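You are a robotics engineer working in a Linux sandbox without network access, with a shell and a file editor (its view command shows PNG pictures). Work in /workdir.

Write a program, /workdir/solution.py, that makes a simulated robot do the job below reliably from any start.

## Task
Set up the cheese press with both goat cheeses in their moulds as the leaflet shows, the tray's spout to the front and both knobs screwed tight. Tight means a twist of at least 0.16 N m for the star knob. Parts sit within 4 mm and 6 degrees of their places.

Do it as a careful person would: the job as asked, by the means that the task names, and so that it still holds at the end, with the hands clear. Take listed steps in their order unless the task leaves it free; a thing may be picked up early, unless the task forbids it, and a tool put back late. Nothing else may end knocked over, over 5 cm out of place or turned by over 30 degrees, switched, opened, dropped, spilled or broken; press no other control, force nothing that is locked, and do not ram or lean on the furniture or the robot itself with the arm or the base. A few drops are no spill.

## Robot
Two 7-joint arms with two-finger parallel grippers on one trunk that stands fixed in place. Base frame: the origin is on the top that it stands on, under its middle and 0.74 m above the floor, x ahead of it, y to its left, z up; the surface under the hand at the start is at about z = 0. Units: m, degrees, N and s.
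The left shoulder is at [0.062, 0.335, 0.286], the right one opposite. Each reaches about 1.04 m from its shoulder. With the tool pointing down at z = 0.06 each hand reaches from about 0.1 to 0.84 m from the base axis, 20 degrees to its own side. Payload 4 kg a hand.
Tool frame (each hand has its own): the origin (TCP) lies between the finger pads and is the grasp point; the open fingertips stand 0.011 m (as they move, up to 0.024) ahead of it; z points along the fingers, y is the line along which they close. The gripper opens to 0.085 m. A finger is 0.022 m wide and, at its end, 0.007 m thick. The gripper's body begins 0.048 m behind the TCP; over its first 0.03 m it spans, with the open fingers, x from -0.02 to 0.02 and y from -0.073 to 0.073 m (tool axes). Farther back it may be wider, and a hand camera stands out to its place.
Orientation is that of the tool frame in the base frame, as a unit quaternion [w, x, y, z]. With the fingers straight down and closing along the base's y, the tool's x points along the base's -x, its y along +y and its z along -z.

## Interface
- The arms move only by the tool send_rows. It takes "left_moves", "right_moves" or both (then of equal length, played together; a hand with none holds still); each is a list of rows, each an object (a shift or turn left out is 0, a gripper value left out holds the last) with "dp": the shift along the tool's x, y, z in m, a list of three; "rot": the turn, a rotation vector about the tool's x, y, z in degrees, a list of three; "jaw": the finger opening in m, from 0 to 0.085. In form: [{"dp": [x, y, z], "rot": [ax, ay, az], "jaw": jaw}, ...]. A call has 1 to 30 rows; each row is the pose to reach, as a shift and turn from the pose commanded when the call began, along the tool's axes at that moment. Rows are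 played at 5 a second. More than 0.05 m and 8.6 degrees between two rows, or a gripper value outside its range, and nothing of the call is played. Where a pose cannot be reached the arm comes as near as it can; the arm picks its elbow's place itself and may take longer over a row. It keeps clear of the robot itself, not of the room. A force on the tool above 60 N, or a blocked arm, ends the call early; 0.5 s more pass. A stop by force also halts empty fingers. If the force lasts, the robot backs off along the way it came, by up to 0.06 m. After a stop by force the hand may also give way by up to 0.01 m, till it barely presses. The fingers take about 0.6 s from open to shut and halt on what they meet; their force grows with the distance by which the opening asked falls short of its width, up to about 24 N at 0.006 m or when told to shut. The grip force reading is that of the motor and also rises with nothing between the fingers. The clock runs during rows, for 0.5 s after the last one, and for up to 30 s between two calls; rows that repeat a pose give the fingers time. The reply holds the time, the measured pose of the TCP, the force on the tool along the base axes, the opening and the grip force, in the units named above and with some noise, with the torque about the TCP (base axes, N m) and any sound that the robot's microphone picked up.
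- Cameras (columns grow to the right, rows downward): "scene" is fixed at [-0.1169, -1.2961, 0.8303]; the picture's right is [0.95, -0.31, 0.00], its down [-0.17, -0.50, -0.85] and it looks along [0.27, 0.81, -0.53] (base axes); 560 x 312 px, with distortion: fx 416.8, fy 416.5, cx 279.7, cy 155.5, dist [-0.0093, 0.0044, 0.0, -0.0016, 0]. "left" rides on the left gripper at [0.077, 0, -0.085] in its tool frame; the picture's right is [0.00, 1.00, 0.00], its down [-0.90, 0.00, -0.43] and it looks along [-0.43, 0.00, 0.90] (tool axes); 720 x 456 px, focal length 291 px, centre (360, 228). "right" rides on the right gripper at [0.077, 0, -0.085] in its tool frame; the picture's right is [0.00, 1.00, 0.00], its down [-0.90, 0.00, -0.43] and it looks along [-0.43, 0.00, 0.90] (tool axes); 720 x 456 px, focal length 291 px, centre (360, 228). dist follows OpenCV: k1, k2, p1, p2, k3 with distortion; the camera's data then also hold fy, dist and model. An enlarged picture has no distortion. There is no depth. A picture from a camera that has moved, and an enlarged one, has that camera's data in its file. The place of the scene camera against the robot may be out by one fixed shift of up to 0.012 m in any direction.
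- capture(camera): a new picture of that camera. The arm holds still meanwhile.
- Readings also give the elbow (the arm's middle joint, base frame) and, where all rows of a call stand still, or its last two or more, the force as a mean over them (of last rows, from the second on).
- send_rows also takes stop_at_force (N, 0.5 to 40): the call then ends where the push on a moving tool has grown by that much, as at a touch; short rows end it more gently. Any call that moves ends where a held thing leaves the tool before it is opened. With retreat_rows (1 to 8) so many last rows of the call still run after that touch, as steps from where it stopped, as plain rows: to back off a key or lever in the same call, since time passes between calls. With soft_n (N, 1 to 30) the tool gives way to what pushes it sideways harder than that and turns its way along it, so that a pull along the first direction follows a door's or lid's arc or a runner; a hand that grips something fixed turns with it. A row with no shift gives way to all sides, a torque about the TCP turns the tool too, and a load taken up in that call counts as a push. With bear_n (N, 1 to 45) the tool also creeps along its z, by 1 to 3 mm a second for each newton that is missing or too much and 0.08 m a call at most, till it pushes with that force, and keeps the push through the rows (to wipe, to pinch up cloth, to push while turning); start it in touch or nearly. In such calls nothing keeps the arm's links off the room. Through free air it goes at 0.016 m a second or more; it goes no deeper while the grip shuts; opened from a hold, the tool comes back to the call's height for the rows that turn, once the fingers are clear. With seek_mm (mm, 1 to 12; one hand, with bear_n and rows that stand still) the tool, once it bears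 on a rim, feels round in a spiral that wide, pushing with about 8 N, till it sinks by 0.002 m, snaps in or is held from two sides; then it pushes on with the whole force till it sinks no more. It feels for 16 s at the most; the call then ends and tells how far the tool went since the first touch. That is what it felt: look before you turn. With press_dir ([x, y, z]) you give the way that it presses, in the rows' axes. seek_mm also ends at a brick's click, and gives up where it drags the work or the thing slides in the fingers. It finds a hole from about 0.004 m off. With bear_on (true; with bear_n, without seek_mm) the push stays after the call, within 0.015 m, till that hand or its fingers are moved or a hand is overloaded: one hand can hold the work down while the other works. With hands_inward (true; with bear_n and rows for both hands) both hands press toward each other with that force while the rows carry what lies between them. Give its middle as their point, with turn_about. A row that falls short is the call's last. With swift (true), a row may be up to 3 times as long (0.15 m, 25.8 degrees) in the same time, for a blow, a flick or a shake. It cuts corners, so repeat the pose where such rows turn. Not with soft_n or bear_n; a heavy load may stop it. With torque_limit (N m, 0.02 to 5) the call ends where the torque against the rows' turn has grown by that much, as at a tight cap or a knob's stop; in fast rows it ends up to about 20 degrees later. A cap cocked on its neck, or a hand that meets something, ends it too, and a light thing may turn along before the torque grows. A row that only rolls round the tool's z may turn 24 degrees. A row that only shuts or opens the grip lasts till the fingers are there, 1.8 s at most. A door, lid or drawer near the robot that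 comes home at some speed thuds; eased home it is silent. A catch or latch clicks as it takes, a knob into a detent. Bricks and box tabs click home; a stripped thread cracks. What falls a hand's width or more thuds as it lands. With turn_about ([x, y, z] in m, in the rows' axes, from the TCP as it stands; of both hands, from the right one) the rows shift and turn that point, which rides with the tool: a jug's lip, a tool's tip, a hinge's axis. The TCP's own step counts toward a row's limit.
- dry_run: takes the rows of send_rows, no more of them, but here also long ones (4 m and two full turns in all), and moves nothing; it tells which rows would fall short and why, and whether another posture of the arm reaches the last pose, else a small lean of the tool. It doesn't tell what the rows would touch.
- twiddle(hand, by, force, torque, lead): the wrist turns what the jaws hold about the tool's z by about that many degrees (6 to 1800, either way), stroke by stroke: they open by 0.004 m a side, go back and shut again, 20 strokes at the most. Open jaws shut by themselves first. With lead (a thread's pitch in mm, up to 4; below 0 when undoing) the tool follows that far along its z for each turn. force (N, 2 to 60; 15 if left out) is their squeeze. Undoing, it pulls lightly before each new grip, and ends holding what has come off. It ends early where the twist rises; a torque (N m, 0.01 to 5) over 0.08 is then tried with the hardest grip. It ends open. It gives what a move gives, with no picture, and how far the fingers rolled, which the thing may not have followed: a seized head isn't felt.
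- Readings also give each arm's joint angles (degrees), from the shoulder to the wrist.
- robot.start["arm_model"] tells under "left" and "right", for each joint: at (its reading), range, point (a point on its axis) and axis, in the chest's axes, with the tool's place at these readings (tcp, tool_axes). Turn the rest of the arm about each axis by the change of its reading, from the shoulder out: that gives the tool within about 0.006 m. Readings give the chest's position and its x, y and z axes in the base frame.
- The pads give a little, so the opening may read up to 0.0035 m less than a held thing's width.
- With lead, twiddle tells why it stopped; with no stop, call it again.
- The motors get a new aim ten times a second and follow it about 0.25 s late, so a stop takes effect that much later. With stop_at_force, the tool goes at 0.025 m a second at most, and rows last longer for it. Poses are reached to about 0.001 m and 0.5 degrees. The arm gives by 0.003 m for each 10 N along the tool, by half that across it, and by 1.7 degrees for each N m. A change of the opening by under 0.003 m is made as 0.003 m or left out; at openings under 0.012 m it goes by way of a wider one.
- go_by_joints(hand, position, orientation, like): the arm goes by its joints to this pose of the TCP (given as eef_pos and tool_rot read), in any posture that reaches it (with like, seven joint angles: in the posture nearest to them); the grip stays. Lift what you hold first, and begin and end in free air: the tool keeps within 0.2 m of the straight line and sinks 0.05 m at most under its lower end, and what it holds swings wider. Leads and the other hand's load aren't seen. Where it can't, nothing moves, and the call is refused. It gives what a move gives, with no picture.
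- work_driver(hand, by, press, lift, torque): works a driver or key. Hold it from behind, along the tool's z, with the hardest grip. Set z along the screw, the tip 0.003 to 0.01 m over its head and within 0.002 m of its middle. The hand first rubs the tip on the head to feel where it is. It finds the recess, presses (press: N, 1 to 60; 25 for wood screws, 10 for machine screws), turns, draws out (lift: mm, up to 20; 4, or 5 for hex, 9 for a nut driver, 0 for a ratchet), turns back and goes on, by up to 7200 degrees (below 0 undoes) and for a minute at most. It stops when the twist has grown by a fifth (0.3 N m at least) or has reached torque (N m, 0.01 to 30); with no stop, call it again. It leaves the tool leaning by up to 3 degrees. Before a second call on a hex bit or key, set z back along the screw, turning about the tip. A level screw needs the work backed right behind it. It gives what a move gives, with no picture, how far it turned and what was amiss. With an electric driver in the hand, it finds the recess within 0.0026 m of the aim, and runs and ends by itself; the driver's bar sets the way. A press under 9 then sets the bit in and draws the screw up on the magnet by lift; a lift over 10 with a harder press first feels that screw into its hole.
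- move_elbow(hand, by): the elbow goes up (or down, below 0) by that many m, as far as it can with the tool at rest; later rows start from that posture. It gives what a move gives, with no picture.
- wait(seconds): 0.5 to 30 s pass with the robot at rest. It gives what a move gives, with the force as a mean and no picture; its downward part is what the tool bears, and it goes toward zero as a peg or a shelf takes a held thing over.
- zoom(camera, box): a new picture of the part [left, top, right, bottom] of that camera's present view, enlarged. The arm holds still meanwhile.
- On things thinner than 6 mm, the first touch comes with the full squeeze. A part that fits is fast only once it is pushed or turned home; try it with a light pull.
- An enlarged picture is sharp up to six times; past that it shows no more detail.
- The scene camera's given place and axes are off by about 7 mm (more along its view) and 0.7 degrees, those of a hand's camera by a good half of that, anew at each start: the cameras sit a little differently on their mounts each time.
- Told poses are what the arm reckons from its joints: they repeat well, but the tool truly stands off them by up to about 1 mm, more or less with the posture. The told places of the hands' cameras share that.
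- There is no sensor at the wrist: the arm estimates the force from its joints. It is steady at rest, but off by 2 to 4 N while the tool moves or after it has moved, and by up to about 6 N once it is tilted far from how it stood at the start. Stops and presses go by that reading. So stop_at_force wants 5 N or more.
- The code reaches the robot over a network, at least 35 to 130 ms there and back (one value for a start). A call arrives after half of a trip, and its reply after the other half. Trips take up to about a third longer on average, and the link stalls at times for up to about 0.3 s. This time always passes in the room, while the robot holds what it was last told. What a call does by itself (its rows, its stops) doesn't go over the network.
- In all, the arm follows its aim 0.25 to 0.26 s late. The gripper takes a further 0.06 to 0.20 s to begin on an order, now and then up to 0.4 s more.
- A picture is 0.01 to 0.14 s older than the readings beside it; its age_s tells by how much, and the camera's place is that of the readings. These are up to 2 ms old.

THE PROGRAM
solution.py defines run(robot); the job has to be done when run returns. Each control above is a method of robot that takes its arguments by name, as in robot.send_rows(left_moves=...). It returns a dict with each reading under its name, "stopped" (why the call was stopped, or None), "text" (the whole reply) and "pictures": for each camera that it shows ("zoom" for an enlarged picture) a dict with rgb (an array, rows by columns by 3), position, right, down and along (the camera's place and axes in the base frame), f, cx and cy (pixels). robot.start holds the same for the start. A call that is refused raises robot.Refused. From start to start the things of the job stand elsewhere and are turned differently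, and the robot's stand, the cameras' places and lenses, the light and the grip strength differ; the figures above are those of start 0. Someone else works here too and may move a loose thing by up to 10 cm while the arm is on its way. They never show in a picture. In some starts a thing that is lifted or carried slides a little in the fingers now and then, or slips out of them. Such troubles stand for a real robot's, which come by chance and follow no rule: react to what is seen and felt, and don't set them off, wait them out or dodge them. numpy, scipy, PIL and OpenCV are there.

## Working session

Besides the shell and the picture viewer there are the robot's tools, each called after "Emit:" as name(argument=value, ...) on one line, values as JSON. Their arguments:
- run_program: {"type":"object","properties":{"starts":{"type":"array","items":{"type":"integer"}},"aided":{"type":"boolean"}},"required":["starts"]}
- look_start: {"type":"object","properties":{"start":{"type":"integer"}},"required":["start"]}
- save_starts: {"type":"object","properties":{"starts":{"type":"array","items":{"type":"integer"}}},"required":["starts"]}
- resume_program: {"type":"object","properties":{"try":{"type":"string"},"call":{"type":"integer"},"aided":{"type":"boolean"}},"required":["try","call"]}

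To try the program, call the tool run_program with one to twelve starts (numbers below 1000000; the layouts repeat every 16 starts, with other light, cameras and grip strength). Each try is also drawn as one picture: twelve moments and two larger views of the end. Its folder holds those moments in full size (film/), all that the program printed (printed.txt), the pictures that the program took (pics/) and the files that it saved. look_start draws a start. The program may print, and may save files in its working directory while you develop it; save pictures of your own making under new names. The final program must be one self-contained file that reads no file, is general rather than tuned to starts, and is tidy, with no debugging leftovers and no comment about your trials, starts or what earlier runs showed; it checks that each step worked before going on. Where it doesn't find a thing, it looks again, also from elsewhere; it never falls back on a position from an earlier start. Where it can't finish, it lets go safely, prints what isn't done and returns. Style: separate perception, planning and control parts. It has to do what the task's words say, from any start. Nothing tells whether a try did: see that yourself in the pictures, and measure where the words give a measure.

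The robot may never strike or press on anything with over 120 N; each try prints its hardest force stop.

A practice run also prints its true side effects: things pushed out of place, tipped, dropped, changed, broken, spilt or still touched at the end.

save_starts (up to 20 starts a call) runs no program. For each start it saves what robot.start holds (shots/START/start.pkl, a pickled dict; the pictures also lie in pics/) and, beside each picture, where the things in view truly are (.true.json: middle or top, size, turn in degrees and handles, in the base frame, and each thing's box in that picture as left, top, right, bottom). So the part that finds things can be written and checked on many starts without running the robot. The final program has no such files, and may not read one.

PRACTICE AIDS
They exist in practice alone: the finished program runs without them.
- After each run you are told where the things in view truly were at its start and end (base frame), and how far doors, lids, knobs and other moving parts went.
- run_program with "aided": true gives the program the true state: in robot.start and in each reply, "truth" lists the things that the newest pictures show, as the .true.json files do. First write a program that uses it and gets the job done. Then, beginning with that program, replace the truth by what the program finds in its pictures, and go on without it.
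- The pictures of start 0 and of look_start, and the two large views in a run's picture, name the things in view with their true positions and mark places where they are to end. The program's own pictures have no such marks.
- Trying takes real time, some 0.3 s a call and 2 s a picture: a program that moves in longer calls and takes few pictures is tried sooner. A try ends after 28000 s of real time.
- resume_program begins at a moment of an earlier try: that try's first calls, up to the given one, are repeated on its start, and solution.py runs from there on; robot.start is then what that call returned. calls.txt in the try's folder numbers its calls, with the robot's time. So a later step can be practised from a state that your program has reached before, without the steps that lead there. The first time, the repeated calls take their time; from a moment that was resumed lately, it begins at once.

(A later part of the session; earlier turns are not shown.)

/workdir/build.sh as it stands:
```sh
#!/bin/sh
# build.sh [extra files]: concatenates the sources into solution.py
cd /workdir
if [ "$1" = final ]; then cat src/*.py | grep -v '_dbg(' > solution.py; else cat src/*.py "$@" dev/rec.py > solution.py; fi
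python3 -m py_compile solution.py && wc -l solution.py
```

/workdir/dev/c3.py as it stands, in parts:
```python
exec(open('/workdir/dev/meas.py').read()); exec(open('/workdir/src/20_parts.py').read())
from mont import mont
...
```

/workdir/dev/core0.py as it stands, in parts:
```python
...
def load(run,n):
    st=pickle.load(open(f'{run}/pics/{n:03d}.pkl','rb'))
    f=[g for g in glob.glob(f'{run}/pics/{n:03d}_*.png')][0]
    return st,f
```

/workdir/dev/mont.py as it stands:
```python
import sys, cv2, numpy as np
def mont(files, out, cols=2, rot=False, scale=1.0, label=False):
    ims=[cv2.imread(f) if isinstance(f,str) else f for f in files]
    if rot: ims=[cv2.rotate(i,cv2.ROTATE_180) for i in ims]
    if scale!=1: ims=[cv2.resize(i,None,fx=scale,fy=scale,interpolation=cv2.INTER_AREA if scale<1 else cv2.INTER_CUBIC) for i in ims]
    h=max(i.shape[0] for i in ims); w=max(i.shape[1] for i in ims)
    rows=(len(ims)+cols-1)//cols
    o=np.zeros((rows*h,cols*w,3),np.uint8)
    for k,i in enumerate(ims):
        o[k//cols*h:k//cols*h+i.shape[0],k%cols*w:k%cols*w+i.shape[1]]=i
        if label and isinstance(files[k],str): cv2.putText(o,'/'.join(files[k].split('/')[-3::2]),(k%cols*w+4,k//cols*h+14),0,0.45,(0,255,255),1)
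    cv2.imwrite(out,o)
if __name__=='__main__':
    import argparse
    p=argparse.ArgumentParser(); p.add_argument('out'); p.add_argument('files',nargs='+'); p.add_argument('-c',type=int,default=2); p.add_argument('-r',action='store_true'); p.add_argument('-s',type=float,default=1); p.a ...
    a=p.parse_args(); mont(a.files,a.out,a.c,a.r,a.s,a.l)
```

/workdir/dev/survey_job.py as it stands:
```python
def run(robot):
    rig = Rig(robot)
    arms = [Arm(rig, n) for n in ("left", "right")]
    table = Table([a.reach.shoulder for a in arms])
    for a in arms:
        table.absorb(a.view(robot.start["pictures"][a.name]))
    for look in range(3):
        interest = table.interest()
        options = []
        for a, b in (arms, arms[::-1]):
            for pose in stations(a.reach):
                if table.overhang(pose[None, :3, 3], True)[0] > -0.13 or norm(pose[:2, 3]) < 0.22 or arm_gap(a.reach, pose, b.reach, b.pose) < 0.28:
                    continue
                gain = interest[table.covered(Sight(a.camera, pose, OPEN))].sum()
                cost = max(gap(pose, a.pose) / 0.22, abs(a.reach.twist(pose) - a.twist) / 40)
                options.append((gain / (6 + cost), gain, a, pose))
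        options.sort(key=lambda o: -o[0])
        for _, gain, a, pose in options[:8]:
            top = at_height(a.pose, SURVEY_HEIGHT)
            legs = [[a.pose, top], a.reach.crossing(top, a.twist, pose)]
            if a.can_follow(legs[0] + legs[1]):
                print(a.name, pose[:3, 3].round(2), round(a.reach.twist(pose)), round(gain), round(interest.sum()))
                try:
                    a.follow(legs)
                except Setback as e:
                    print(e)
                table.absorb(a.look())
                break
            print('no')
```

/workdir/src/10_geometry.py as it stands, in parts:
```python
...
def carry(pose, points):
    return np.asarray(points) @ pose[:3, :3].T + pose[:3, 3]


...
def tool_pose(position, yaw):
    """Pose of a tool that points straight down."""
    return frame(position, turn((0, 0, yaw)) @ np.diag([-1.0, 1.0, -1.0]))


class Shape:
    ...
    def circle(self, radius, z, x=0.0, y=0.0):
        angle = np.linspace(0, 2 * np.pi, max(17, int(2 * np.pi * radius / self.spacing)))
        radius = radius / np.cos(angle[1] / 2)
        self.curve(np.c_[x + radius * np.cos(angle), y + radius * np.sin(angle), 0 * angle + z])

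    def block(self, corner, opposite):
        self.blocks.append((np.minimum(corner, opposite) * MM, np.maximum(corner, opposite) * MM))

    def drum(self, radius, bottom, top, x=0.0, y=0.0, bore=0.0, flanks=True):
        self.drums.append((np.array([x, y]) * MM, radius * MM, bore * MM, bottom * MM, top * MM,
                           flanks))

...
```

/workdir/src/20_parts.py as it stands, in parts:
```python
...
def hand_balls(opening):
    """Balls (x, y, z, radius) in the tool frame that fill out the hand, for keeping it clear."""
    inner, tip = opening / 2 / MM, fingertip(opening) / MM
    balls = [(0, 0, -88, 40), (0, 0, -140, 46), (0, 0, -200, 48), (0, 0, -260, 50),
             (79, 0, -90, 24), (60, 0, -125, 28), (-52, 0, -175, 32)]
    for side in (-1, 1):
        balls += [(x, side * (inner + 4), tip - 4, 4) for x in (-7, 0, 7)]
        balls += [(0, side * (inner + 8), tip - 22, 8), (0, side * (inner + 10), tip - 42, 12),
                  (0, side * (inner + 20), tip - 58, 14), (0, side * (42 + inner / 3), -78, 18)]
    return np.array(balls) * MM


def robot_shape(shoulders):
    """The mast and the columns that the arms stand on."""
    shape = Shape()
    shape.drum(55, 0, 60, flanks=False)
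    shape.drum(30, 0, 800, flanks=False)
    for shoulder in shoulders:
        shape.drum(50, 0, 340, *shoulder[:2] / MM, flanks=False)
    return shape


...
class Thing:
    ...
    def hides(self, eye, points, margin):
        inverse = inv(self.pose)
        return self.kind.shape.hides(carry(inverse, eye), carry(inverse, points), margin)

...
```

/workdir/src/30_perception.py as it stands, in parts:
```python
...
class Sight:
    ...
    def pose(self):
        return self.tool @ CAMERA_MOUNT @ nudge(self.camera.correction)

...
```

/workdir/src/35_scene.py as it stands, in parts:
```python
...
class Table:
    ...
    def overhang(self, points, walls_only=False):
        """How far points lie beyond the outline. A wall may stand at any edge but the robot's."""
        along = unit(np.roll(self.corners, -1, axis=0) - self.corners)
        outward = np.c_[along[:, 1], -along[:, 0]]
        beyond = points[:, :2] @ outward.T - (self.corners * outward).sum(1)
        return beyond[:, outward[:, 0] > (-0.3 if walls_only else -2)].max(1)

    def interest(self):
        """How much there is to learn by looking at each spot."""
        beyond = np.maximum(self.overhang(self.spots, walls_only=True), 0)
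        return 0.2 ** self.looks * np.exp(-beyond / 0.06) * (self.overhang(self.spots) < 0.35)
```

View /workdir/dev/a.png

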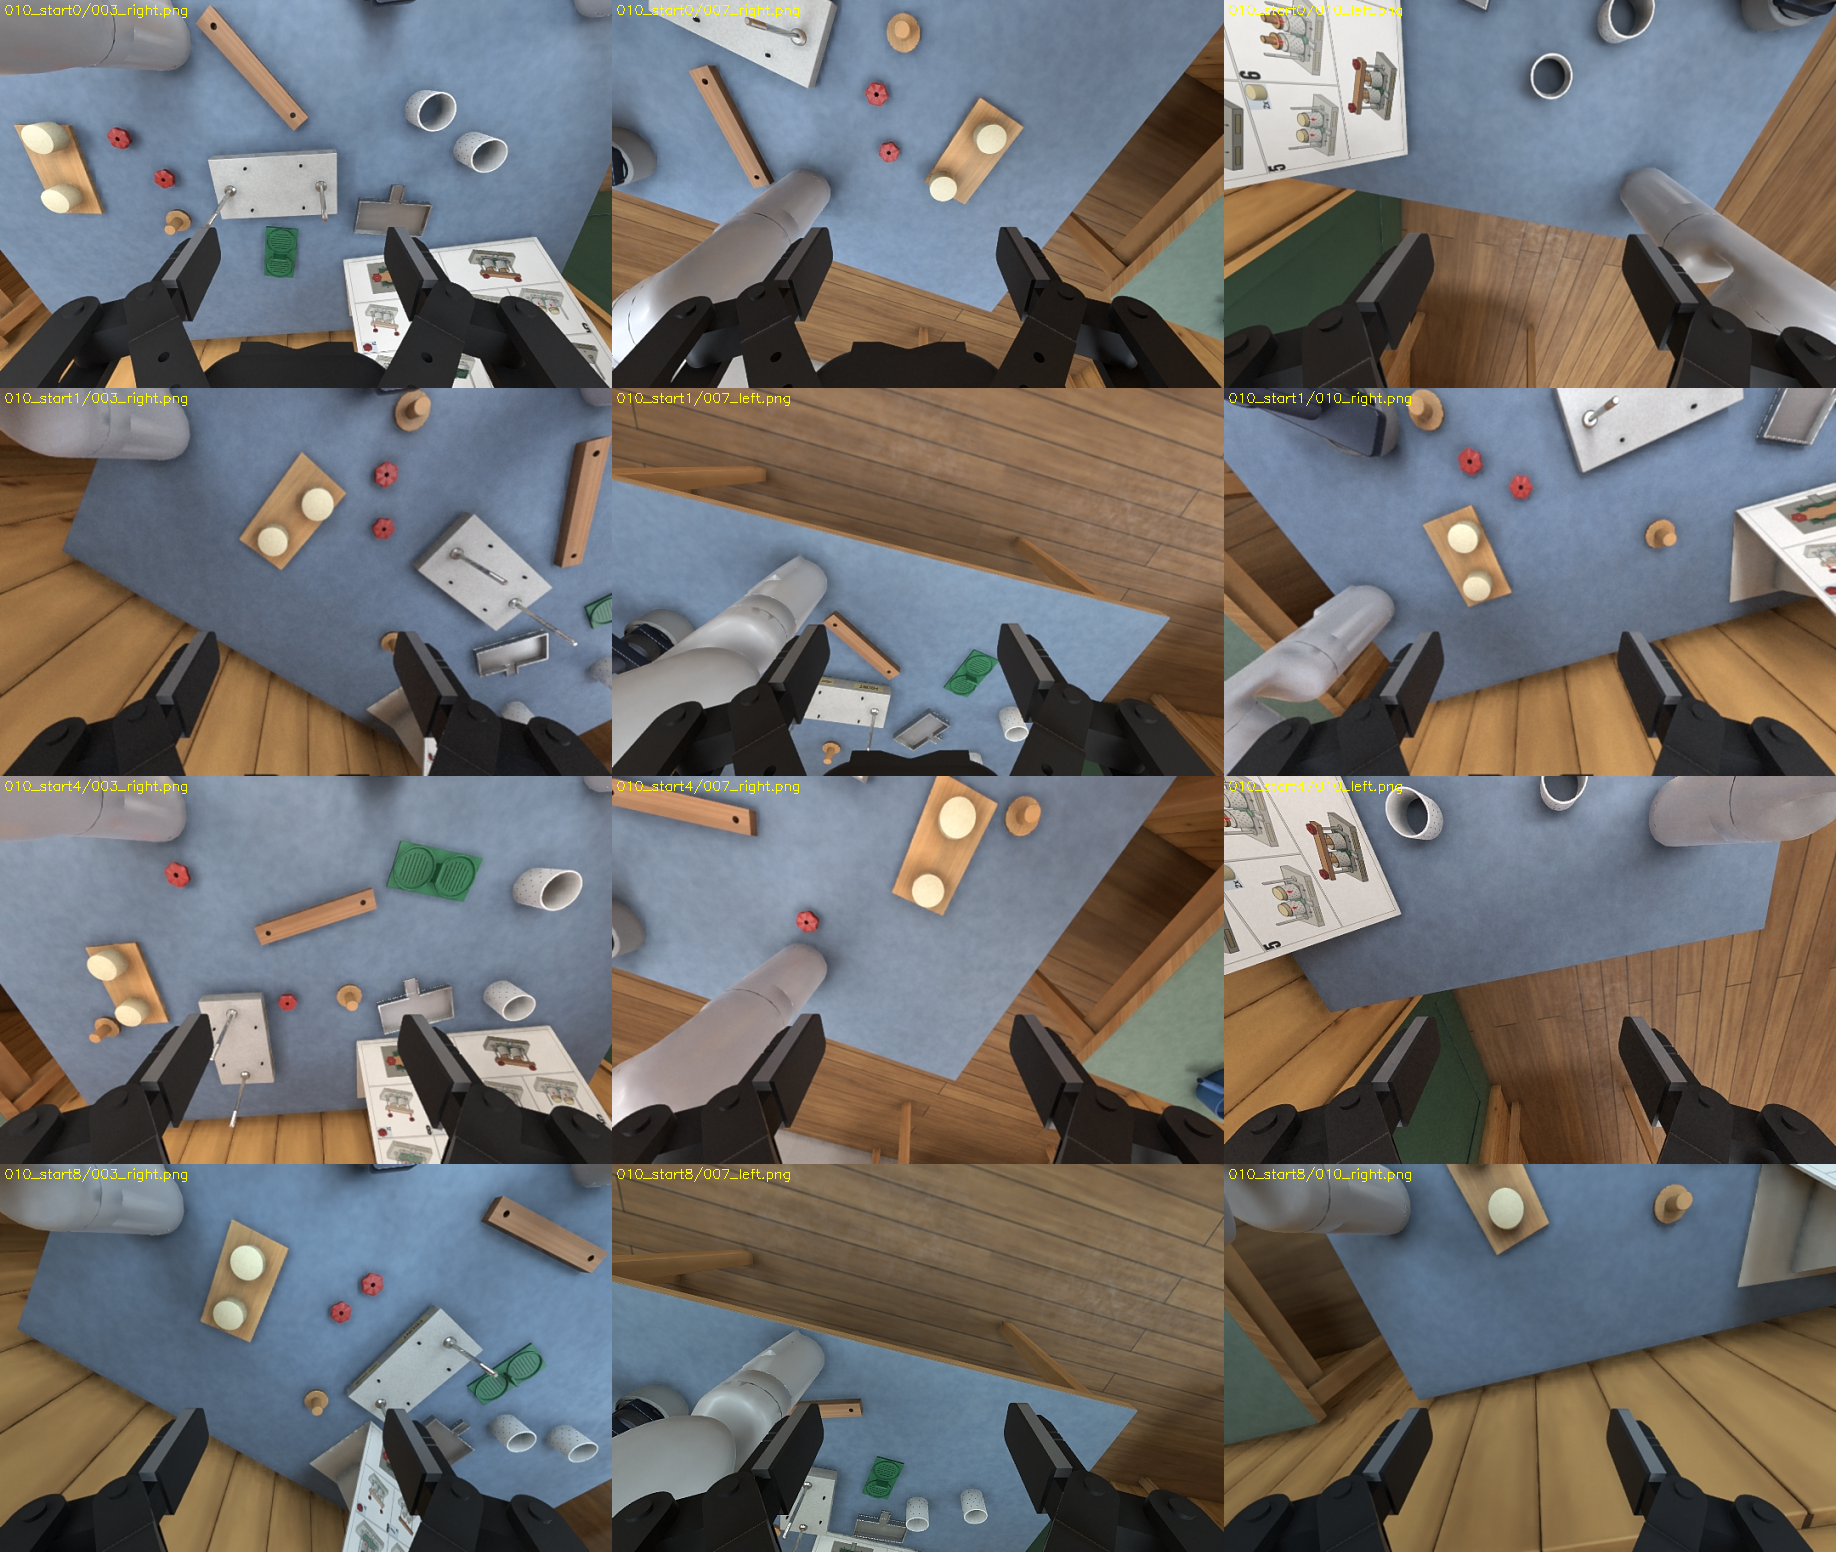

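```bash
cd /workdir; python3 - <<'E'
s=open('src/35_scene.py').read()
i=s.index('        beyond = np.maximum(self.overhang(self.spots, walls_only=True), 0)')
s=s[:i]+'''        beyond = np.maximum([self.overhang(self.spots), self.overhang(self.spots, True)], 0)
        return 0.15 ** self.looks * np.exp(-beyond.sum(0) / 0.1)
'''
open('src/35_scene.py','w').write(s)
s=open('dev/survey_job.py').read()
s=s.replace("> -0.13 or","> -0.13 or table.overhang(pose[None, :3, 3])[0] > 0.08 or").replace("print(a.name, pose","0 and print(a.name, pose")
open('dev/survey_job.py','w').write(s)
E
./build.sh dev/survey_job.py; python3 dev/mont.py dev/a.png shots/{0,3,5,8,9,11}/pics/000_scene.png -c 3 -s 1.1
```

```text
821 solution.py
```

Emit:
run_program(starts=[2,3,5,6,7,9,10,11,12,13,14,15], aided=true)

```text
start 2: the program ran to its end; ended at 13 s after 9 calls; force stops 0; side effects: none; picture: runs/011_start2/film.png
truly, at the start (base frame, m): press base middle [0.296, -0.069, 0.076], turned -164.0 degrees; whey tray middle [0.423, 0.158, 0.009], turned -76.0 degrees; drain plate middle [0.21, 0.15, 0.014], turned 155.0 degrees; cheese mould middle [0.287, 0.321, 0.028], turned -85.0 degrees; fresh goat cheese middle [0.213, -0.513, 0.027], turned -95.0 degrees; wooden follower middle [0.482, -0.014, 0.022], turned -66.0 degrees; cheese mould middle [0.443, 0.321, 0.028], turned -57.0 degrees; fresh goat cheese middle [0.285, -0.498, 0.027], turned -95.0 degrees; wooden follower middle [0.496, -0.141, 0.022], turned -171.0 degrees; press beam middle [0.175, -0.286, 0.009], turned 69.0 degrees; star knob middle [0.406, -0.296, 0.009], turned -109.0 degrees; star knob middle [0.277, -0.242, 0.009], turned -120.0 degrees; leaflet middle [0.653, 0.132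, 0.133], turned -94.0 degrees
truly, at the end (base frame, m): press base middle [0.296, -0.069, 0.076], turned -164.0 degrees; whey tray middle [0.423, 0.158, 0.009], turned -76.0 degrees; drain plate middle [0.21, 0.15, 0.014], turned 155.0 degrees; cheese mould middle [0.287, 0.321, 0.028], turned -85.0 degrees; fresh goat cheese middle [0.213, -0.513, 0.027], turned -95.0 degrees; wooden follower middle [0.482, -0.014, 0.022], turned -66.0 degrees; cheese mould middle [0.443, 0.321, 0.028], turned -57.0 degrees; fresh goat cheese middle [0.285, -0.498, 0.027], turned -95.0 degrees; wooden follower middle [0.496, -0.141, 0.022], turned -171.0 degrees; press beam middle [0.175, -0.286, 0.009], turned 69.0 degrees; star knob middle [0.406, -0.296, 0.009], turned -109.0 degrees; star knob middle [0.277, -0.242, 0.009], turned -120.0 degrees; small cheese board middle [0.258, -0.517, 0.005], turned -95.0 degrees

start 3: the program ran to its end; ended at 13 s after 9 calls; force stops 0; side effects: none; picture: runs/011_start3/film.png
truly, at the start (base frame, m): press base middle [0.409, -0.125, 0.076], turned -93.0 degrees; whey tray middle [0.448, 0.111, 0.009], turned -83.0 degrees; drain plate middle [0.189, -0.046, 0.014], turned -22.0 degrees; cheese mould middle [0.312, 0.103, 0.028], turned -124.0 degrees; fresh goat cheese middle [0.274, -0.543, 0.027], turned -98.0 degrees; wooden follower middle [0.537, -0.122, 0.022], turned 63.0 degrees; cheese mould middle [0.319, 0.212, 0.028], turned -97.0 degrees; fresh goat cheese middle [0.363, -0.555, 0.027], turned -98.0 degrees; wooden follower middle [0.602, -0.361, 0.022], turned 134.0 degrees; press beam middle [0.224, -0.257, 0.009], turned 110.0 degrees; star knob middle [0.453, -0.297, 0.009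], turned -59.0 degrees; star knob middle [0.465, -0.43, 0.009], turned -125.0 degrees; leaflet middle [0.684, 0.16, 0.133], turned -81.0 degrees; small cheese board middle [0.318, -0.549, 0.005], turned -98.0 degrees
truly, at the end (base frame, m): press base middle [0.409, -0.125, 0.076], turned -93.0 degrees; whey tray middle [0.448, 0.111, 0.009], turned -83.0 degrees; drain plate middle [0.189, -0.046, 0.014], turned -22.0 degrees; cheese mould middle [0.312, 0.103, 0.028], turned -124.0 degrees; fresh goat cheese middle [0.274, -0.543, 0.027], turned -98.0 degrees; wooden follower middle [0.537, -0.122, 0.022], turned 63.0 degrees; cheese mould middle [0.319, 0.212, 0.028], turned -97.0 degrees; fresh goat cheese middle [0.363, -0.555, 0.027], turned -98.0 degrees; wooden follower middle [0.602, -0.361, 0.022], turned 134.0 degrees; press beam middle [0.224, -0.257, 0.009], turned 110.0 degrees; star knob middle [0.453, -0.297, 0.009], turned -59.0 degrees; star knob middle [0.465, -0.43, 0.009], turned -125.0 degrees; small cheese board middle [0.318, -0.549, 0.005], turned -98.0 degrees

start 5: the program ran to its end; ended at 11 s after 9 calls; force stops 0; side effects: none; picture: runs/011_start5/film.png
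truly, at the start (base frame, m): press base middle [0.391, -0.144, 0.076], turned 94.0 degrees; whey tray middle [0.488, 0.105, 0.009], turned -77.0 degrees; drain plate middle [0.249, 0.102, 0.014], turned 124.0 degrees; cheese mould middle [0.26, 0.242, 0.028], turned -86.0 degrees; fresh goat cheese middle [0.366, -0.619, 0.027], turned -36.0 degrees; wooden follower middle [0.603, -0.426, 0.022], turned 20.0 degrees; cheese mould middle [0.467, 0.252, 0.028], turned -68.0 degrees; fresh goat cheese middle [0.444, -0.557, 0.027], turned -58.0 degrees; wooden follower middle [0.411, -0.319, 0.022], turned 165.0 degrees; press beam middle [0.163, -0.151, 0.009], turned 107.0 degrees; star knob middle [0.258, -0.272, 0.009], turned -145.0 degrees; star knob middle [0.422, -0.45, 0.009], turned -29.0 degrees; leaflet middle [0.684, 0.118, 0.133], turned -92.0 degrees
truly, at the end (base frame, m): press base middle [0.391, -0.144, 0.076], turned 94.0 degrees; whey tray middle [0.488, 0.105, 0.009], turned -77.0 degrees; drain plate middle [0.249, 0.102, 0.014], turned 124.0 degrees; cheese mould middle [0.26, 0.242, 0.028], turned -86.0 degrees; fresh goat cheese middle [0.366, -0.619, 0.027], turned -36.0 degrees; wooden follower middle [0.603, -0.426, 0.022], turned 20.0 degrees; cheese mould middle [0.467, 0.252, 0.028], turned -68.0 degrees; fresh goat cheese middle [0.444, -0.557, 0.027], turned -58.0 degrees; wooden follower middle [0.411, -0.319, 0.022], turned 165.0 degrees; press beam middle [0.163, -0.151, 0.009], turned 107.0 degrees; star knob middle [0.258, -0.272, 0.009], turned -145.0 degrees; star knob middle [0.422, -0.45, 0.009], turned -29.0 degrees; small cheese board middle [0.406, -0.582, 0.005], turned -58.0 degrees

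start 6: the program ran to its end; ended at 10 s after 9 calls; force stops 0; side effects: none; picture: runs/011_start6/film.png
truly, at the start (base frame, m): press base middle [0.392, 0.122, 0.076], turned -133.0 degrees; whey tray middle [0.567, 0.244, 0.009], turned -139.0 degrees; drain plate middle [0.475, 0.417, 0.014], turned -39.0 degrees; cheese mould middle [0.624, 0.472, 0.028], turned -130.0 degrees; wooden follower middle [0.268, -0.196, 0.022], turned -139.0 degrees; cheese mould middle [0.692, 0.378, 0.028], turned 179.0 degrees; fresh goat cheese middle [0.121, -0.169, 0.027], turned -142.0 degrees; wooden follower middle [0.527, 0.08, 0.022], turned 46.0 degrees; press beam middle [0.322, 0.287, 0.009], turned -161.0 degrees; star knob middle [0.204, 0.042, 0.009], turned -137.0 degrees; star knob middle [0.212, -0.104, 0.009], turned -164.0 degrees
truly, at the end (base frame, m): press base middle [0.392, 0.122, 0.076], turned -133.0 degrees; whey tray middle [0.567, 0.244, 0.009], turned -139.0 degrees; drain plate middle [0.475, 0.417, 0.014], turned -39.0 degrees; cheese mould middle [0.624, 0.472, 0.028], turned -130.0 degrees; fresh goat cheese middle [0.066, -0.098, 0.027], turned -142.0 degrees; wooden follower middle [0.268, -0.196, 0.022], turned -139.0 degrees; cheese mould middle [0.692, 0.378, 0.028], turned 179.0 degrees; fresh goat cheese middle [0.121, -0.169, 0.027], turned -142.0 degrees; wooden follower middle [0.527, 0.08, 0.022], turned 46.0 degrees; press beam middle [0.322, 0.287, 0.009], turned -161.0 degrees; star knob middle [0.204, 0.042, 0.009], turned -137.0 degrees; star knob middle [0.212, -0.104, 0.009], turned -164.0 degrees; small cheese board middle [0.094, -0.134, 0.005], turned -142.0 degrees

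start 7: the program ran to its end; ended at 12 s after 9 calls; force stops 0; side effects: none; picture: runs/011_start7/film.png
truly, at the start (base frame, m): press base middle [0.235, -0.158, 0.076], turned -110.0 degrees; whey tray middle [0.405, 0.05, 0.009], turned -89.0 degrees; drain plate middle [0.174, 0.077, 0.014], turned 96.0 degrees; cheese mould middle [0.28, 0.209, 0.028], turned 109.0 degrees; fresh goat cheese middle [0.369, -0.566, 0.027], turned -111.0 degrees; wooden follower middle [0.501, -0.321, 0.022], turned -159.0 degrees; cheese mould middle [0.294, 0.096, 0.028], turned -9.0 degrees; fresh goat cheese middle [0.453, -0.598, 0.027], turned -111.0 degrees; wooden follower middle [0.448, -0.412, 0.022], turned -166.0 degrees; press beam middle [0.415, -0.223, 0.009], turned 87.0 degrees; star knob middle [0.306, -0.363, 0.009], turned -29.0 degrees; star knob middle [0.22, -0.405, 0.009], turned -103.0 degrees; leaflet middle [0.6, 0.183, 0.133], turned -93.0 degrees; small cheese board middle [0.411, -0.582, 0.005], turned -111.0 degrees
truly, at the end (base frame, m): press base middle [0.235, -0.158, 0.076], turned -110.0 degrees; whey tray middle [0.405, 0.05, 0.009], turned -89.0 degrees; drain plate middle [0.174, 0.077, 0.014], turned 96.0 degrees; cheese mould middle [0.28, 0.209, 0.028], turned 109.0 degrees; fresh goat cheese middle [0.369, -0.566, 0.027], turned -111.0 degrees; wooden follower middle [0.501, -0.321, 0.022], turned -159.0 degrees; cheese mould middle [0.294, 0.096, 0.028], turned -9.0 degrees; fresh goat cheese middle [0.453, -0.598, 0.027], turned -111.0 degrees; wooden follower middle [0.448, -0.412, 0.022], turned -166.0 degrees; press beam middle [0.415, -0.223, 0.009], turned 87.0 degrees; star knob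 middle [0.306, -0.363, 0.009], turned -29.0 degrees; star knob middle [0.22, -0.405, 0.009], turned -103.0 degrees; leaflet middle [0.6, 0.183, 0.133], turned -93.0 degrees; small cheese board middle [0.411, -0.582, 0.005], turned -111.0 degrees

start 9: the program ran to its end; ended at 12 s after 9 calls; force stops 0; side effects: none; picture: runs/011_start9/film.png
truly, at the start (base frame, m): press base middle [0.386, -0.122, 0.076], turned -89.0 degrees; whey tray middle [0.482, 0.102, 0.009], turned 99.0 degrees; drain plate middle [0.192, -0.001, 0.014], turned 148.0 degrees; cheese mould middle [0.329, 0.183, 0.028], turned -60.0 degrees; fresh goat cheese middle [0.292, -0.544, 0.027], turned -97.0 degrees; wooden follower middle [0.528, -0.261, 0.022], turned -72.0 degrees; cheese mould middle [0.484, 0.251, 0.028], turned -119.0 degrees; fresh goat cheese middle [0.381, -0.555, 0.027], turned -97.0 degrees; wooden follower middle [0.18, -0.268, 0.022], turned -177.0 degrees; press beam middle [0.262, -0.219, 0.009], turned 91.0 degrees; star knob middle [0.391, -0.312, 0.009], turned -121.0 degrees; star knob middle [0.416, -0.396, 0.009], turned -162.0 degrees; leaflet middle [0.668, 0.14, 0.133], turned -90.0 degrees
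truly, at the end (base frame, m): press base middle [0.386, -0.122, 0.076], turned -89.0 degrees; whey tray middle [0.482, 0.102, 0.009], turned 99.0 degrees; drain plate middle [0.192, -0.001, 0.014], turned 148.0 degrees; cheese mould middle [0.329, 0.183, 0.028], turned -60.0 degrees; fresh goat cheese middle [0.292, -0.544, 0.027], turned -97.0 degrees; cheese mould middle [0.484, 0.251, 0.028], turned -119.0 degrees; fresh goat cheese middle [0.381, -0.555, 0.027], turned -97.0 degrees; wooden follower middle [0.18, -0.268, 0.022], turned -177.0 degrees; press beam middle [0.262, -0.219, 0.009], turned 91.0 degrees; star knob middle [0.391, -0.312, 0.009], turned -121.0 degrees; star knob middle [0.416, -0.396, 0.009], turned -162.0 degrees; small cheese board middle [0.336, -0.549, 0.005], turned -97.0 degrees

start 10: the program ran to its end; ended at 10 s after 9 calls; force stops 0; side effects: none; picture: runs/011_start10/film.png
truly, at the start (base frame, m): press base middle [0.571, -0.203, 0.076], turned 179.0 degrees; whey tray middle [0.494, -0.008, 0.009], turned 76.0 degrees; drain plate middle [0.225, 0.171, 0.014], turned 119.0 degrees; cheese mould middle [0.343, 0.201, 0.028], turned -80.0 degrees; fresh goat cheese middle [0.308, -0.546, 0.027], turned 29.0 degrees; wooden follower middle [0.31, -0.369, 0.022], turned -164.0 degrees; cheese mould middle [0.457, 0.247, 0.028], turned -36.0 degrees; fresh goat cheese middle [0.38, -0.593, 0.027], turned -112.0 degrees; wooden follower middle [0.569, -0.374, 0.022], turned -159.0 degrees; press beam middle [0.251, -0.042, 0.009], turned -26.0 degrees; star knob middle [0.272, -0.241, 0.009], turned 42.0 degrees; star knob middle [0.406, -0.375, 0.009], turned -104.0 degrees; leaflet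 middle [0.697, 0.161, 0.133], turned -86.0 degrees
truly, at the end (base frame, m): press base middle [0.571, -0.203, 0.076], turned 179.0 degrees; whey tray middle [0.494, -0.008, 0.009], turned 76.0 degrees; drain plate middle [0.225, 0.171, 0.014], turned 119.0 degrees; cheese mould middle [0.343, 0.201, 0.028], turned -80.0 degrees; fresh goat cheese middle [0.308, -0.546, 0.027], turned 29.0 degrees; wooden follower middle [0.31, -0.369, 0.022], turned -164.0 degrees; cheese mould middle [0.457, 0.247, 0.028], turned -36.0 degrees; fresh goat cheese middle [0.38, -0.593, 0.027], turned -112.0 degrees; wooden follower middle [0.569, -0.374, 0.022], turned -159.0 degrees; press beam middle [0.251, -0.042, 0.009], turned -26.0 degrees; star knob middle [0.272, -0.241, 0.009], turned 42.0 degrees; star knob middle [0.406, -0.375, 0.009], turned -104.0 degrees; small cheese board middle [0.338, -0.576, 0.005], turned -112.0 degrees

start 11: the program ran to its end; ended at 10 s after 9 calls; force stops 0; side effects: none; picture: runs/011_start11/film.png
truly, at the start (base frame, m): press base middle [0.484, 0.143, 0.076], turned -19.0 degrees; whey tray middle [0.667, 0.264, 0.009], turned -49.0 degrees; drain plate middle [0.342, 0.37, 0.014], turned 170.0 degrees; cheese mould middle [0.621, 0.536, 0.028], turned -133.0 degrees; fresh goat cheese middle [0.079, -0.072, 0.027], turned 16.0 degrees; wooden follower middle [0.442, -0.199, 0.022], turned -21.0 degrees; cheese mould middle [0.695, 0.437, 0.028], turned -172.0 degrees; fresh goat cheese middle [0.173, -0.14, 0.027], turned 58.0 degrees; wooden follower middle [0.351, -0.06, 0.022], turned -63.0 degrees; press beam middle [0.183, 0.208, 0.009], turned -9.0 degrees; star knob middle [0.361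, 0.055, 0.009], turned 179.0 degrees; star knob middle [0.25, -0.088, 0.009], turned -138.0 degrees; small cheese board middle [0.118, -0.124, 0.005], turned -125.0 degrees
truly, at the end (base frame, m): press base middle [0.484, 0.143, 0.076], turned -19.0 degrees; whey tray middle [0.667, 0.264, 0.009], turned -49.0 degrees; drain plate middle [0.342, 0.37, 0.014], turned 170.0 degrees; cheese mould middle [0.621, 0.536, 0.028], turned -133.0 degrees; fresh goat cheese middle [0.079, -0.072, 0.027], turned 16.0 degrees; wooden follower middle [0.442, -0.199, 0.022], turned -21.0 degrees; cheese mould middle [0.695, 0.437, 0.028], turned -172.0 degrees; fresh goat cheese middle [0.173, -0.14, 0.027], turned 58.0 degrees; wooden follower middle [0.351, -0.06, 0.022], turned -63.0 degrees; press beam middle [0.183, 0.208, 0.009], turned -9.0 degrees; star knob middle [0.361, 0.055, 0.009], turned 179.0 degrees; star knob middle [0.25, -0.088, 0.009], turned -138.0 degrees

start 12: the program ran to its end; ended at 11 s after 9 calls; force stops 0; side effects: none; picture: runs/011_start12/film.png
truly, at the start (base frame, m): press base middle [0.385, -0.168, 0.076], turned -117.0 degrees; whey tray middle [0.391, 0.068, 0.009], turned -87.0 degrees; drain plate middle [0.206, 0.154, 0.014], turned -67.0 degrees; cheese mould middle [0.337, 0.241, 0.028], turned 17.0 degrees; fresh goat cheese middle [0.443, -0.553, 0.027], turned -90.0 degrees; wooden follower middle [0.583, -0.095, 0.022], turned -23.0 degrees; cheese mould middle [0.434, 0.204, 0.028], turned -124.0 degrees; fresh goat cheese middle [0.533, -0.553, 0.027], turned -90.0 degrees; wooden follower middle [0.665, -0.367, 0.022], turned -79.0 degrees; press beam middle [0.164, -0.245,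 0.009], turned -96.0 degrees; star knob middle [0.362, -0.34, 0.009], turned -49.0 degrees; star knob middle [0.458, -0.431, 0.009], turned -105.0 degrees; leaflet middle [0.69, 0.186, 0.133], turned -97.0 degrees
truly, at the end (base frame, m): press base middle [0.385, -0.168, 0.076], turned -117.0 degrees; whey tray middle [0.391, 0.068, 0.009], turned -87.0 degrees; drain plate middle [0.206, 0.154, 0.014], turned -67.0 degrees; cheese mould middle [0.337, 0.241, 0.028], turned 17.0 degrees; fresh goat cheese middle [0.443, -0.553, 0.027], turned -90.0 degrees; wooden follower middle [0.583, -0.095, 0.022], turned -23.0 degrees; cheese mould middle [0.434, 0.204, 0.028], turned -124.0 degrees; fresh goat cheese middle [0.533, -0.553, 0.027], turned -90.0 degrees; wooden follower middle [0.665, -0.367, 0.022], turned -79.0 degrees; press beam middle [0.164, -0.245, 0.009], turned -96.0 degrees; star knob middle [0.362, -0.34, 0.009], turned -49.0 degrees; star knob middle [0.458, -0.431, 0.009], turned -105.0 degrees; small cheese board middle [0.488, -0.553, 0.005], turned -90.0 degrees

start 13: the program ran to its end; ended at 13 s after 9 calls; force stops 0; side effects: none; picture: runs/011_start13/film.png
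truly, at the start (base frame, m): press base middle [0.555, -0.217, 0.076], turned -71.0 degrees; whey tray middle [0.453, 0.047, 0.009], turned 50.0 degrees; drain plate middle [0.18, 0.082, 0.014], turned -91.0 degrees; cheese mould middle [0.217, 0.226, 0.028], turned -85.0 degrees; wooden follower middle [0.155, -0.212, 0.022], turned 70.0 degrees; cheese mould middle [0.435, 0.194, 0.028], turned -91.0 degrees; fresh goat cheese middle [0.308, -0.538, 0.027], turned -58.0 degrees; wooden follower middle [0.492, -0.423, 0.022], turned 108.0 degrees; press beam middle [0.262, -0.125, 0.009], turned 78.0 degrees; star knob middle [0.343, -0.308, 0.009], turned 41.0 degrees; star knob middle [0.296, -0.395, 0.009], turned 36.0 degrees; leaflet middle [0.688, 0.174, 0.133], turned -82.0 degrees; small cheese board middle [0.27, -0.562, 0.005], turned -58.0 degrees
truly, at the end (base frame, m): press base middle [0.555, -0.217, 0.076], turned -71.0 degrees; whey tray middle [0.453, 0.047, 0.009], turned 50.0 degrees; drain plate middle [0.18, 0.082, 0.014], turned -91.0 degrees; cheese mould middle [0.217, 0.226, 0.028], turned -85.0 degrees; fresh goat cheese middle [0.232, -0.587, 0.027], turned -58.0 degrees; wooden follower middle [0.155, -0.212, 0.022], turned 70.0 degrees; cheese mould middle [0.435, 0.194, 0.028], turned -91.0 degrees; fresh goat cheese middle [0.308, -0.538, 0.027], turned -58.0 degrees; wooden follower middle [0.492, -0.423, 0.022], turned 108.0 degrees; press beam middle [0.262, -0.125, 0.009], turned 78.0 degrees; star knob middle [0.343, -0.308, 0.009], turned 41.0 degrees; star knob middle [0.296, -0.395, 0.009], turned 36.0 degrees; small cheese board middle [0.27, -0.562, 0.005], turned -58.0 degrees

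start 14: the program ran to its end; ended at 12 s after 9 calls; force stops 0; side effects: none; picture: runs/011_start14/film.png
truly, at the start (base frame, m): press base middle [0.373, -0.236, 0.076], turned -88.0 degrees; whey tray middle [0.416, 0.025, 0.009], turned -102.0 degrees; drain plate middle [0.229, 0.014, 0.014], turned -34.0 degrees; cheese mould middle [0.307, 0.268, 0.028], turned -115.0 degrees; fresh goat cheese middle [0.326, -0.654, 0.027], turned -61.0 degrees; wooden follower middle [0.531, -0.276, 0.022], turned -65.0 degrees; cheese mould middle [0.41, 0.214, 0.028], turned -27.0 degrees; fresh goat cheese middle [0.413, -0.596, 0.027], turned 85.0 degrees; wooden follower middle [0.243, -0.37, 0.022], turned -19.0 degrees; press beam middle [0.106, -0.206, 0.009], turned -5.0 degrees; star knob middle [0.259, -0.286, 0.009], turned 47.0 degrees; star knob middle [0.349, -0.482, 0.009], turned -62.0 degrees; leaflet middle [0.628, 0.155, 0.133], turned -94.0 degrees
truly, at the end (base frame, m): press base middle [0.373, -0.236, 0.076], turned -88.0 degrees; whey tray middle [0.416, 0.025, 0.009], turned -102.0 degrees; drain plate middle [0.229, 0.014, 0.014], turned -34.0 degrees; cheese mould middle [0.307, 0.268, 0.028], turned -115.0 degrees; fresh goat cheese middle [0.326, -0.654, 0.027], turned -61.0 degrees; wooden follower middle [0.531, -0.276, 0.022], turned -65.0 degrees; cheese mould middle [0.41, 0.214, 0.028], turned -27.0 degrees; fresh goat cheese middle [0.413, -0.596, 0.027], turned 85.0 degrees; wooden follower middle [0.243, -0.37, 0.022], turned -19.0 degrees; press beam middle [0.106, -0.206, 0.009], turned -5.0 degrees; star knob middle [0.259, -0.286, 0.009], turned 47.0 degrees; star knob middle [0.349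, -0.482, 0.009], turned -62.0 degrees; leaflet middle [0.628, 0.155, 0.133], turned -94.0 degrees; small cheese board middle [0.365, -0.632, 0.005], turned -61.0 degrees

start 15: the program ran to its end; ended at 13 s after 9 calls; force stops 0; side effects: none; picture: runs/011_start15/film.png
truly, at the start (base frame, m): press base middle [0.38, -0.135, 0.076], turned -87.0 degrees; whey tray middle [0.434, 0.105, 0.009], turned -82.0 degrees; drain plate middle [0.159, 0.068, 0.014], turned 78.0 degrees; cheese mould middle [0.239, 0.243, 0.028], turned -112.0 degrees; fresh goat cheese middle [0.399, -0.592, 0.027], turned 84.0 degrees; wooden follower middle [0.526, -0.222, 0.022], turned 107.0 degrees; cheese mould middle [0.449, 0.281, 0.028], turned -64.0 degrees; fresh goat cheese middle [0.497, -0.597, 0.027], turned 29.0 degrees; wooden follower middle [0.259, -0.409, 0.022], turned 116.0 degrees; press beam middle [0.185, -0.169, 0.009], turned -30.0 degrees; star knob middle [0.466, -0.328, 0.009], turned -105.0 degrees; star knob middle [0.411, -0.436, 0.009], turned -12.0 degrees; leaflet middle [0.665, 0.22, 0.133], turned -93.0 degrees
truly, at the end (base frame, m): press base middle [0.38, -0.135, 0.076], turned -87.0 degrees; whey tray middle [0.434, 0.105, 0.009], turned -82.0 degrees; drain plate middle [0.159, 0.068, 0.014], turned 78.0 degrees; cheese mould middle [0.239, 0.243, 0.028], turned -112.0 degrees; fresh goat cheese middle [0.399, -0.592, 0.027], turned 84.0 degrees; cheese mould middle [0.449, 0.281, 0.028], turned -64.0 degrees; fresh goat cheese middle [0.497, -0.597, 0.027], turned 29.0 degrees; wooden follower middle [0.259, -0.409, 0.022], turned 116.0 degrees; press beam middle [0.185, -0.169, 0.009], turned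 -30.0 degrees; star knob middle [0.411, -0.436, 0.009], turned -12.0 degrees; small cheese board middle [0.435, -0.566, 0.005], turned -79.0 degrees; leaflet middle [0.665, 0.22, 0.133], turned -93.0 degrees
```

```bash
cd /workdir; tail -qn1 runs/011*/log.txt | cut -c1-40 | tr '\n' ';'
```

```text
9 t=10.0 real=28 capture r n=0 ;9 t=10.0 real=27 capture r n=0 ;9 t=10.8 real=32 capture r n=0 ;9 t=12.4 real=37 capture l n=0 ;9 t=11.9 real=32 capture l n=0 ;9 t=12.4 real=34 capture l n=0 ;9 t=12.5 real=32 capture l n=0 ;9 t=12.4 real=36 capture l n=0 ;9 t=10.6 real=28 capture r n=0 ;9 t=9.6 real=28 capture r n=0 ;9 t=11.6 real=34 capture l n=0 ;9 t=12.0 real=35 capture l n=0 ;
```

View /workdir/dev/a.png

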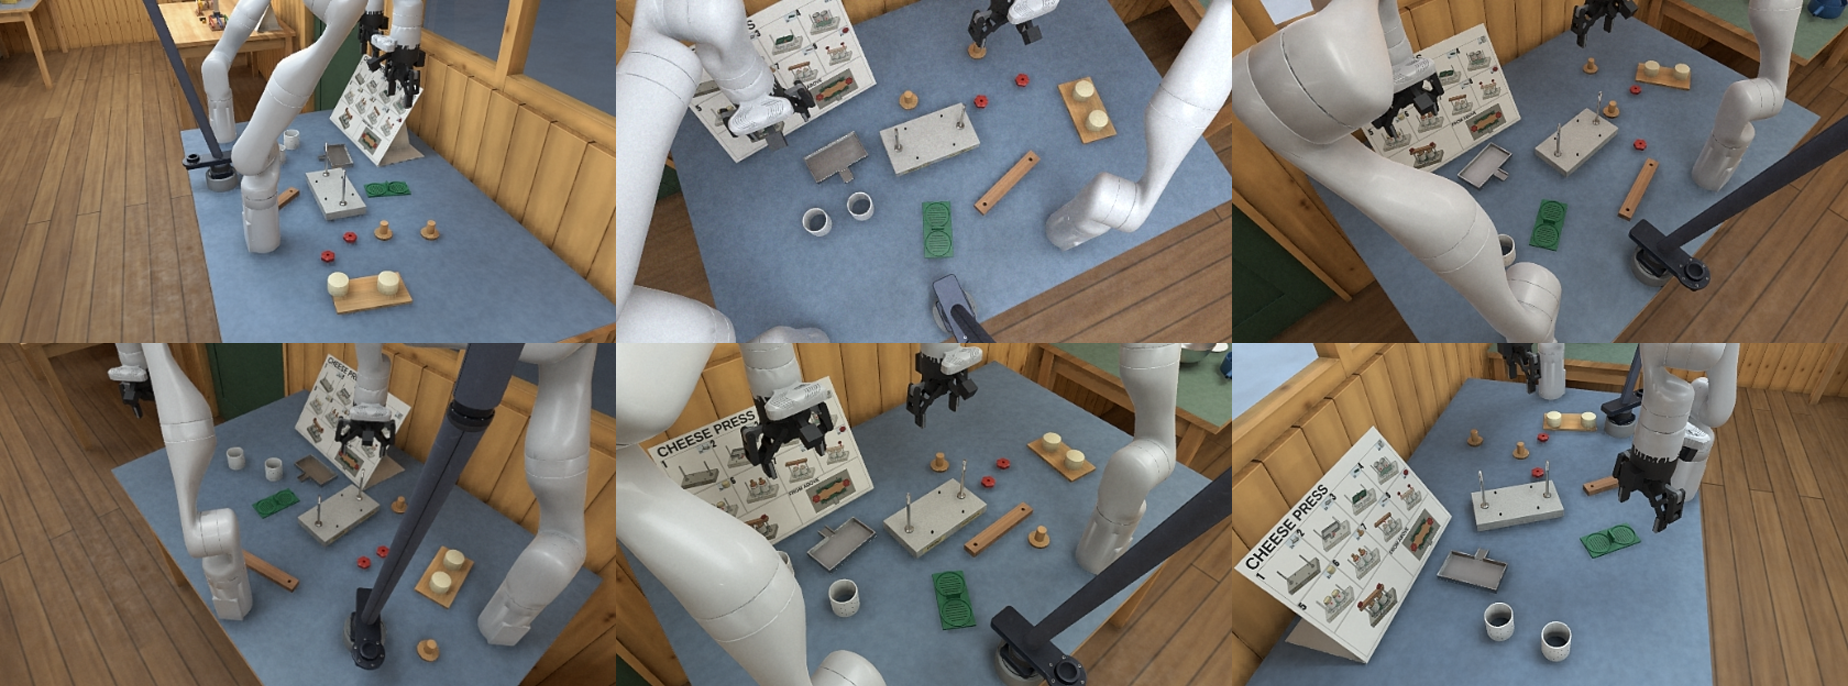

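```bash
cd /workdir; python3 - <<'E'
s=open('src/20_parts.py').read()
s=s.replace("(79, 0, -90, 24), (60, 0, -125, 28), (-52, 0, -175, 32)]","(79, 0, -90, 24), (55, 0, -125, 26), (56, -24, -158, 22), (56, 24, -158, 22)]")
s=s.replace('''    shape.drum(55, 0, 60, flanks=False)
    shape.drum(30, 0, 800, flanks=False)
''','''    shape.drum(50, 0, 60, flanks=False)
    shape.block((-120, -32, 60), (48, 32, 110))
    for z in range(100, 700, 100):
        shape.drum(30, z, z + 100, -10 - z / 6, flanks=False)
''')
open('src/20_parts.py','w').write(s)
E
./build.sh; cat > dev/t2.py <<'E'
import pickle,sys
exec(''.join(open(f).read() for f in sorted(__import__('glob').glob('/workdir/src/*.py')))); sys.path.insert(0,'dev'); from mont import mont
ims=[]
for s,h in((11,'left'),(9,'left'),(8,'right'),(0,'right'),(0,None),(8,None),(5,None),(11,None)):
    st=pickle.load(open(f'shots/{s}/start.pkl','rb')); p=st['pictures']['scene']; R=np.array([p['right'],p['down'],p['along']]); K=3
    im=cv2.resize(p['rgb'][...,::-1],None,fx=K,fy=K,interpolation=cv2.INTER_CUBIC)
    def pr(P): d=R@(P-p['position']); return (d[:2]/d[2]*p['f']+[p['cx'],p['cy']])*K,p['f']*K/d[2]
    if h:
        T=tool_pose(st[h+'_eef_pos'],0)
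        for b in hand_balls(.085): u,k=pr(carry(T,b[:3])); cv2.circle(im,tuple(u.astype(int)),int(k*b[3]),(0,0,255),1)
        c=pr(carry(T,(0,0,-.1)))[0]
    else:
        sh=robot_shape([np.array([.06,.33]),np.array([.06,-.33])]); u,v=np.meshgrid(np.arange(0,560*K,3),np.arange(0,312*K,3))
        P=p['position']+np.stack([(u/K-p['cx'])/p['f'],(v/K-p['cy'])/p['f'],0*u+1],-1).reshape(-1,3)@R*3
        m=sh.hides(p['position'],P,0).reshape(u.shape); cv2.drawContours(im,[c*3 for c in cv2.findContours(m.astype('u1'),1,1)[0]],-1,(0,0,255)); c=pr(np.array([0,0,.17]))[0]
    ims.append(cv2.getRectSubPix(im,(440,520),tuple(c)))
mont(ims,'dev/a.png',4,scale=.9)
E
python3 dev/t2.py
```

```text
793 solution.py
```

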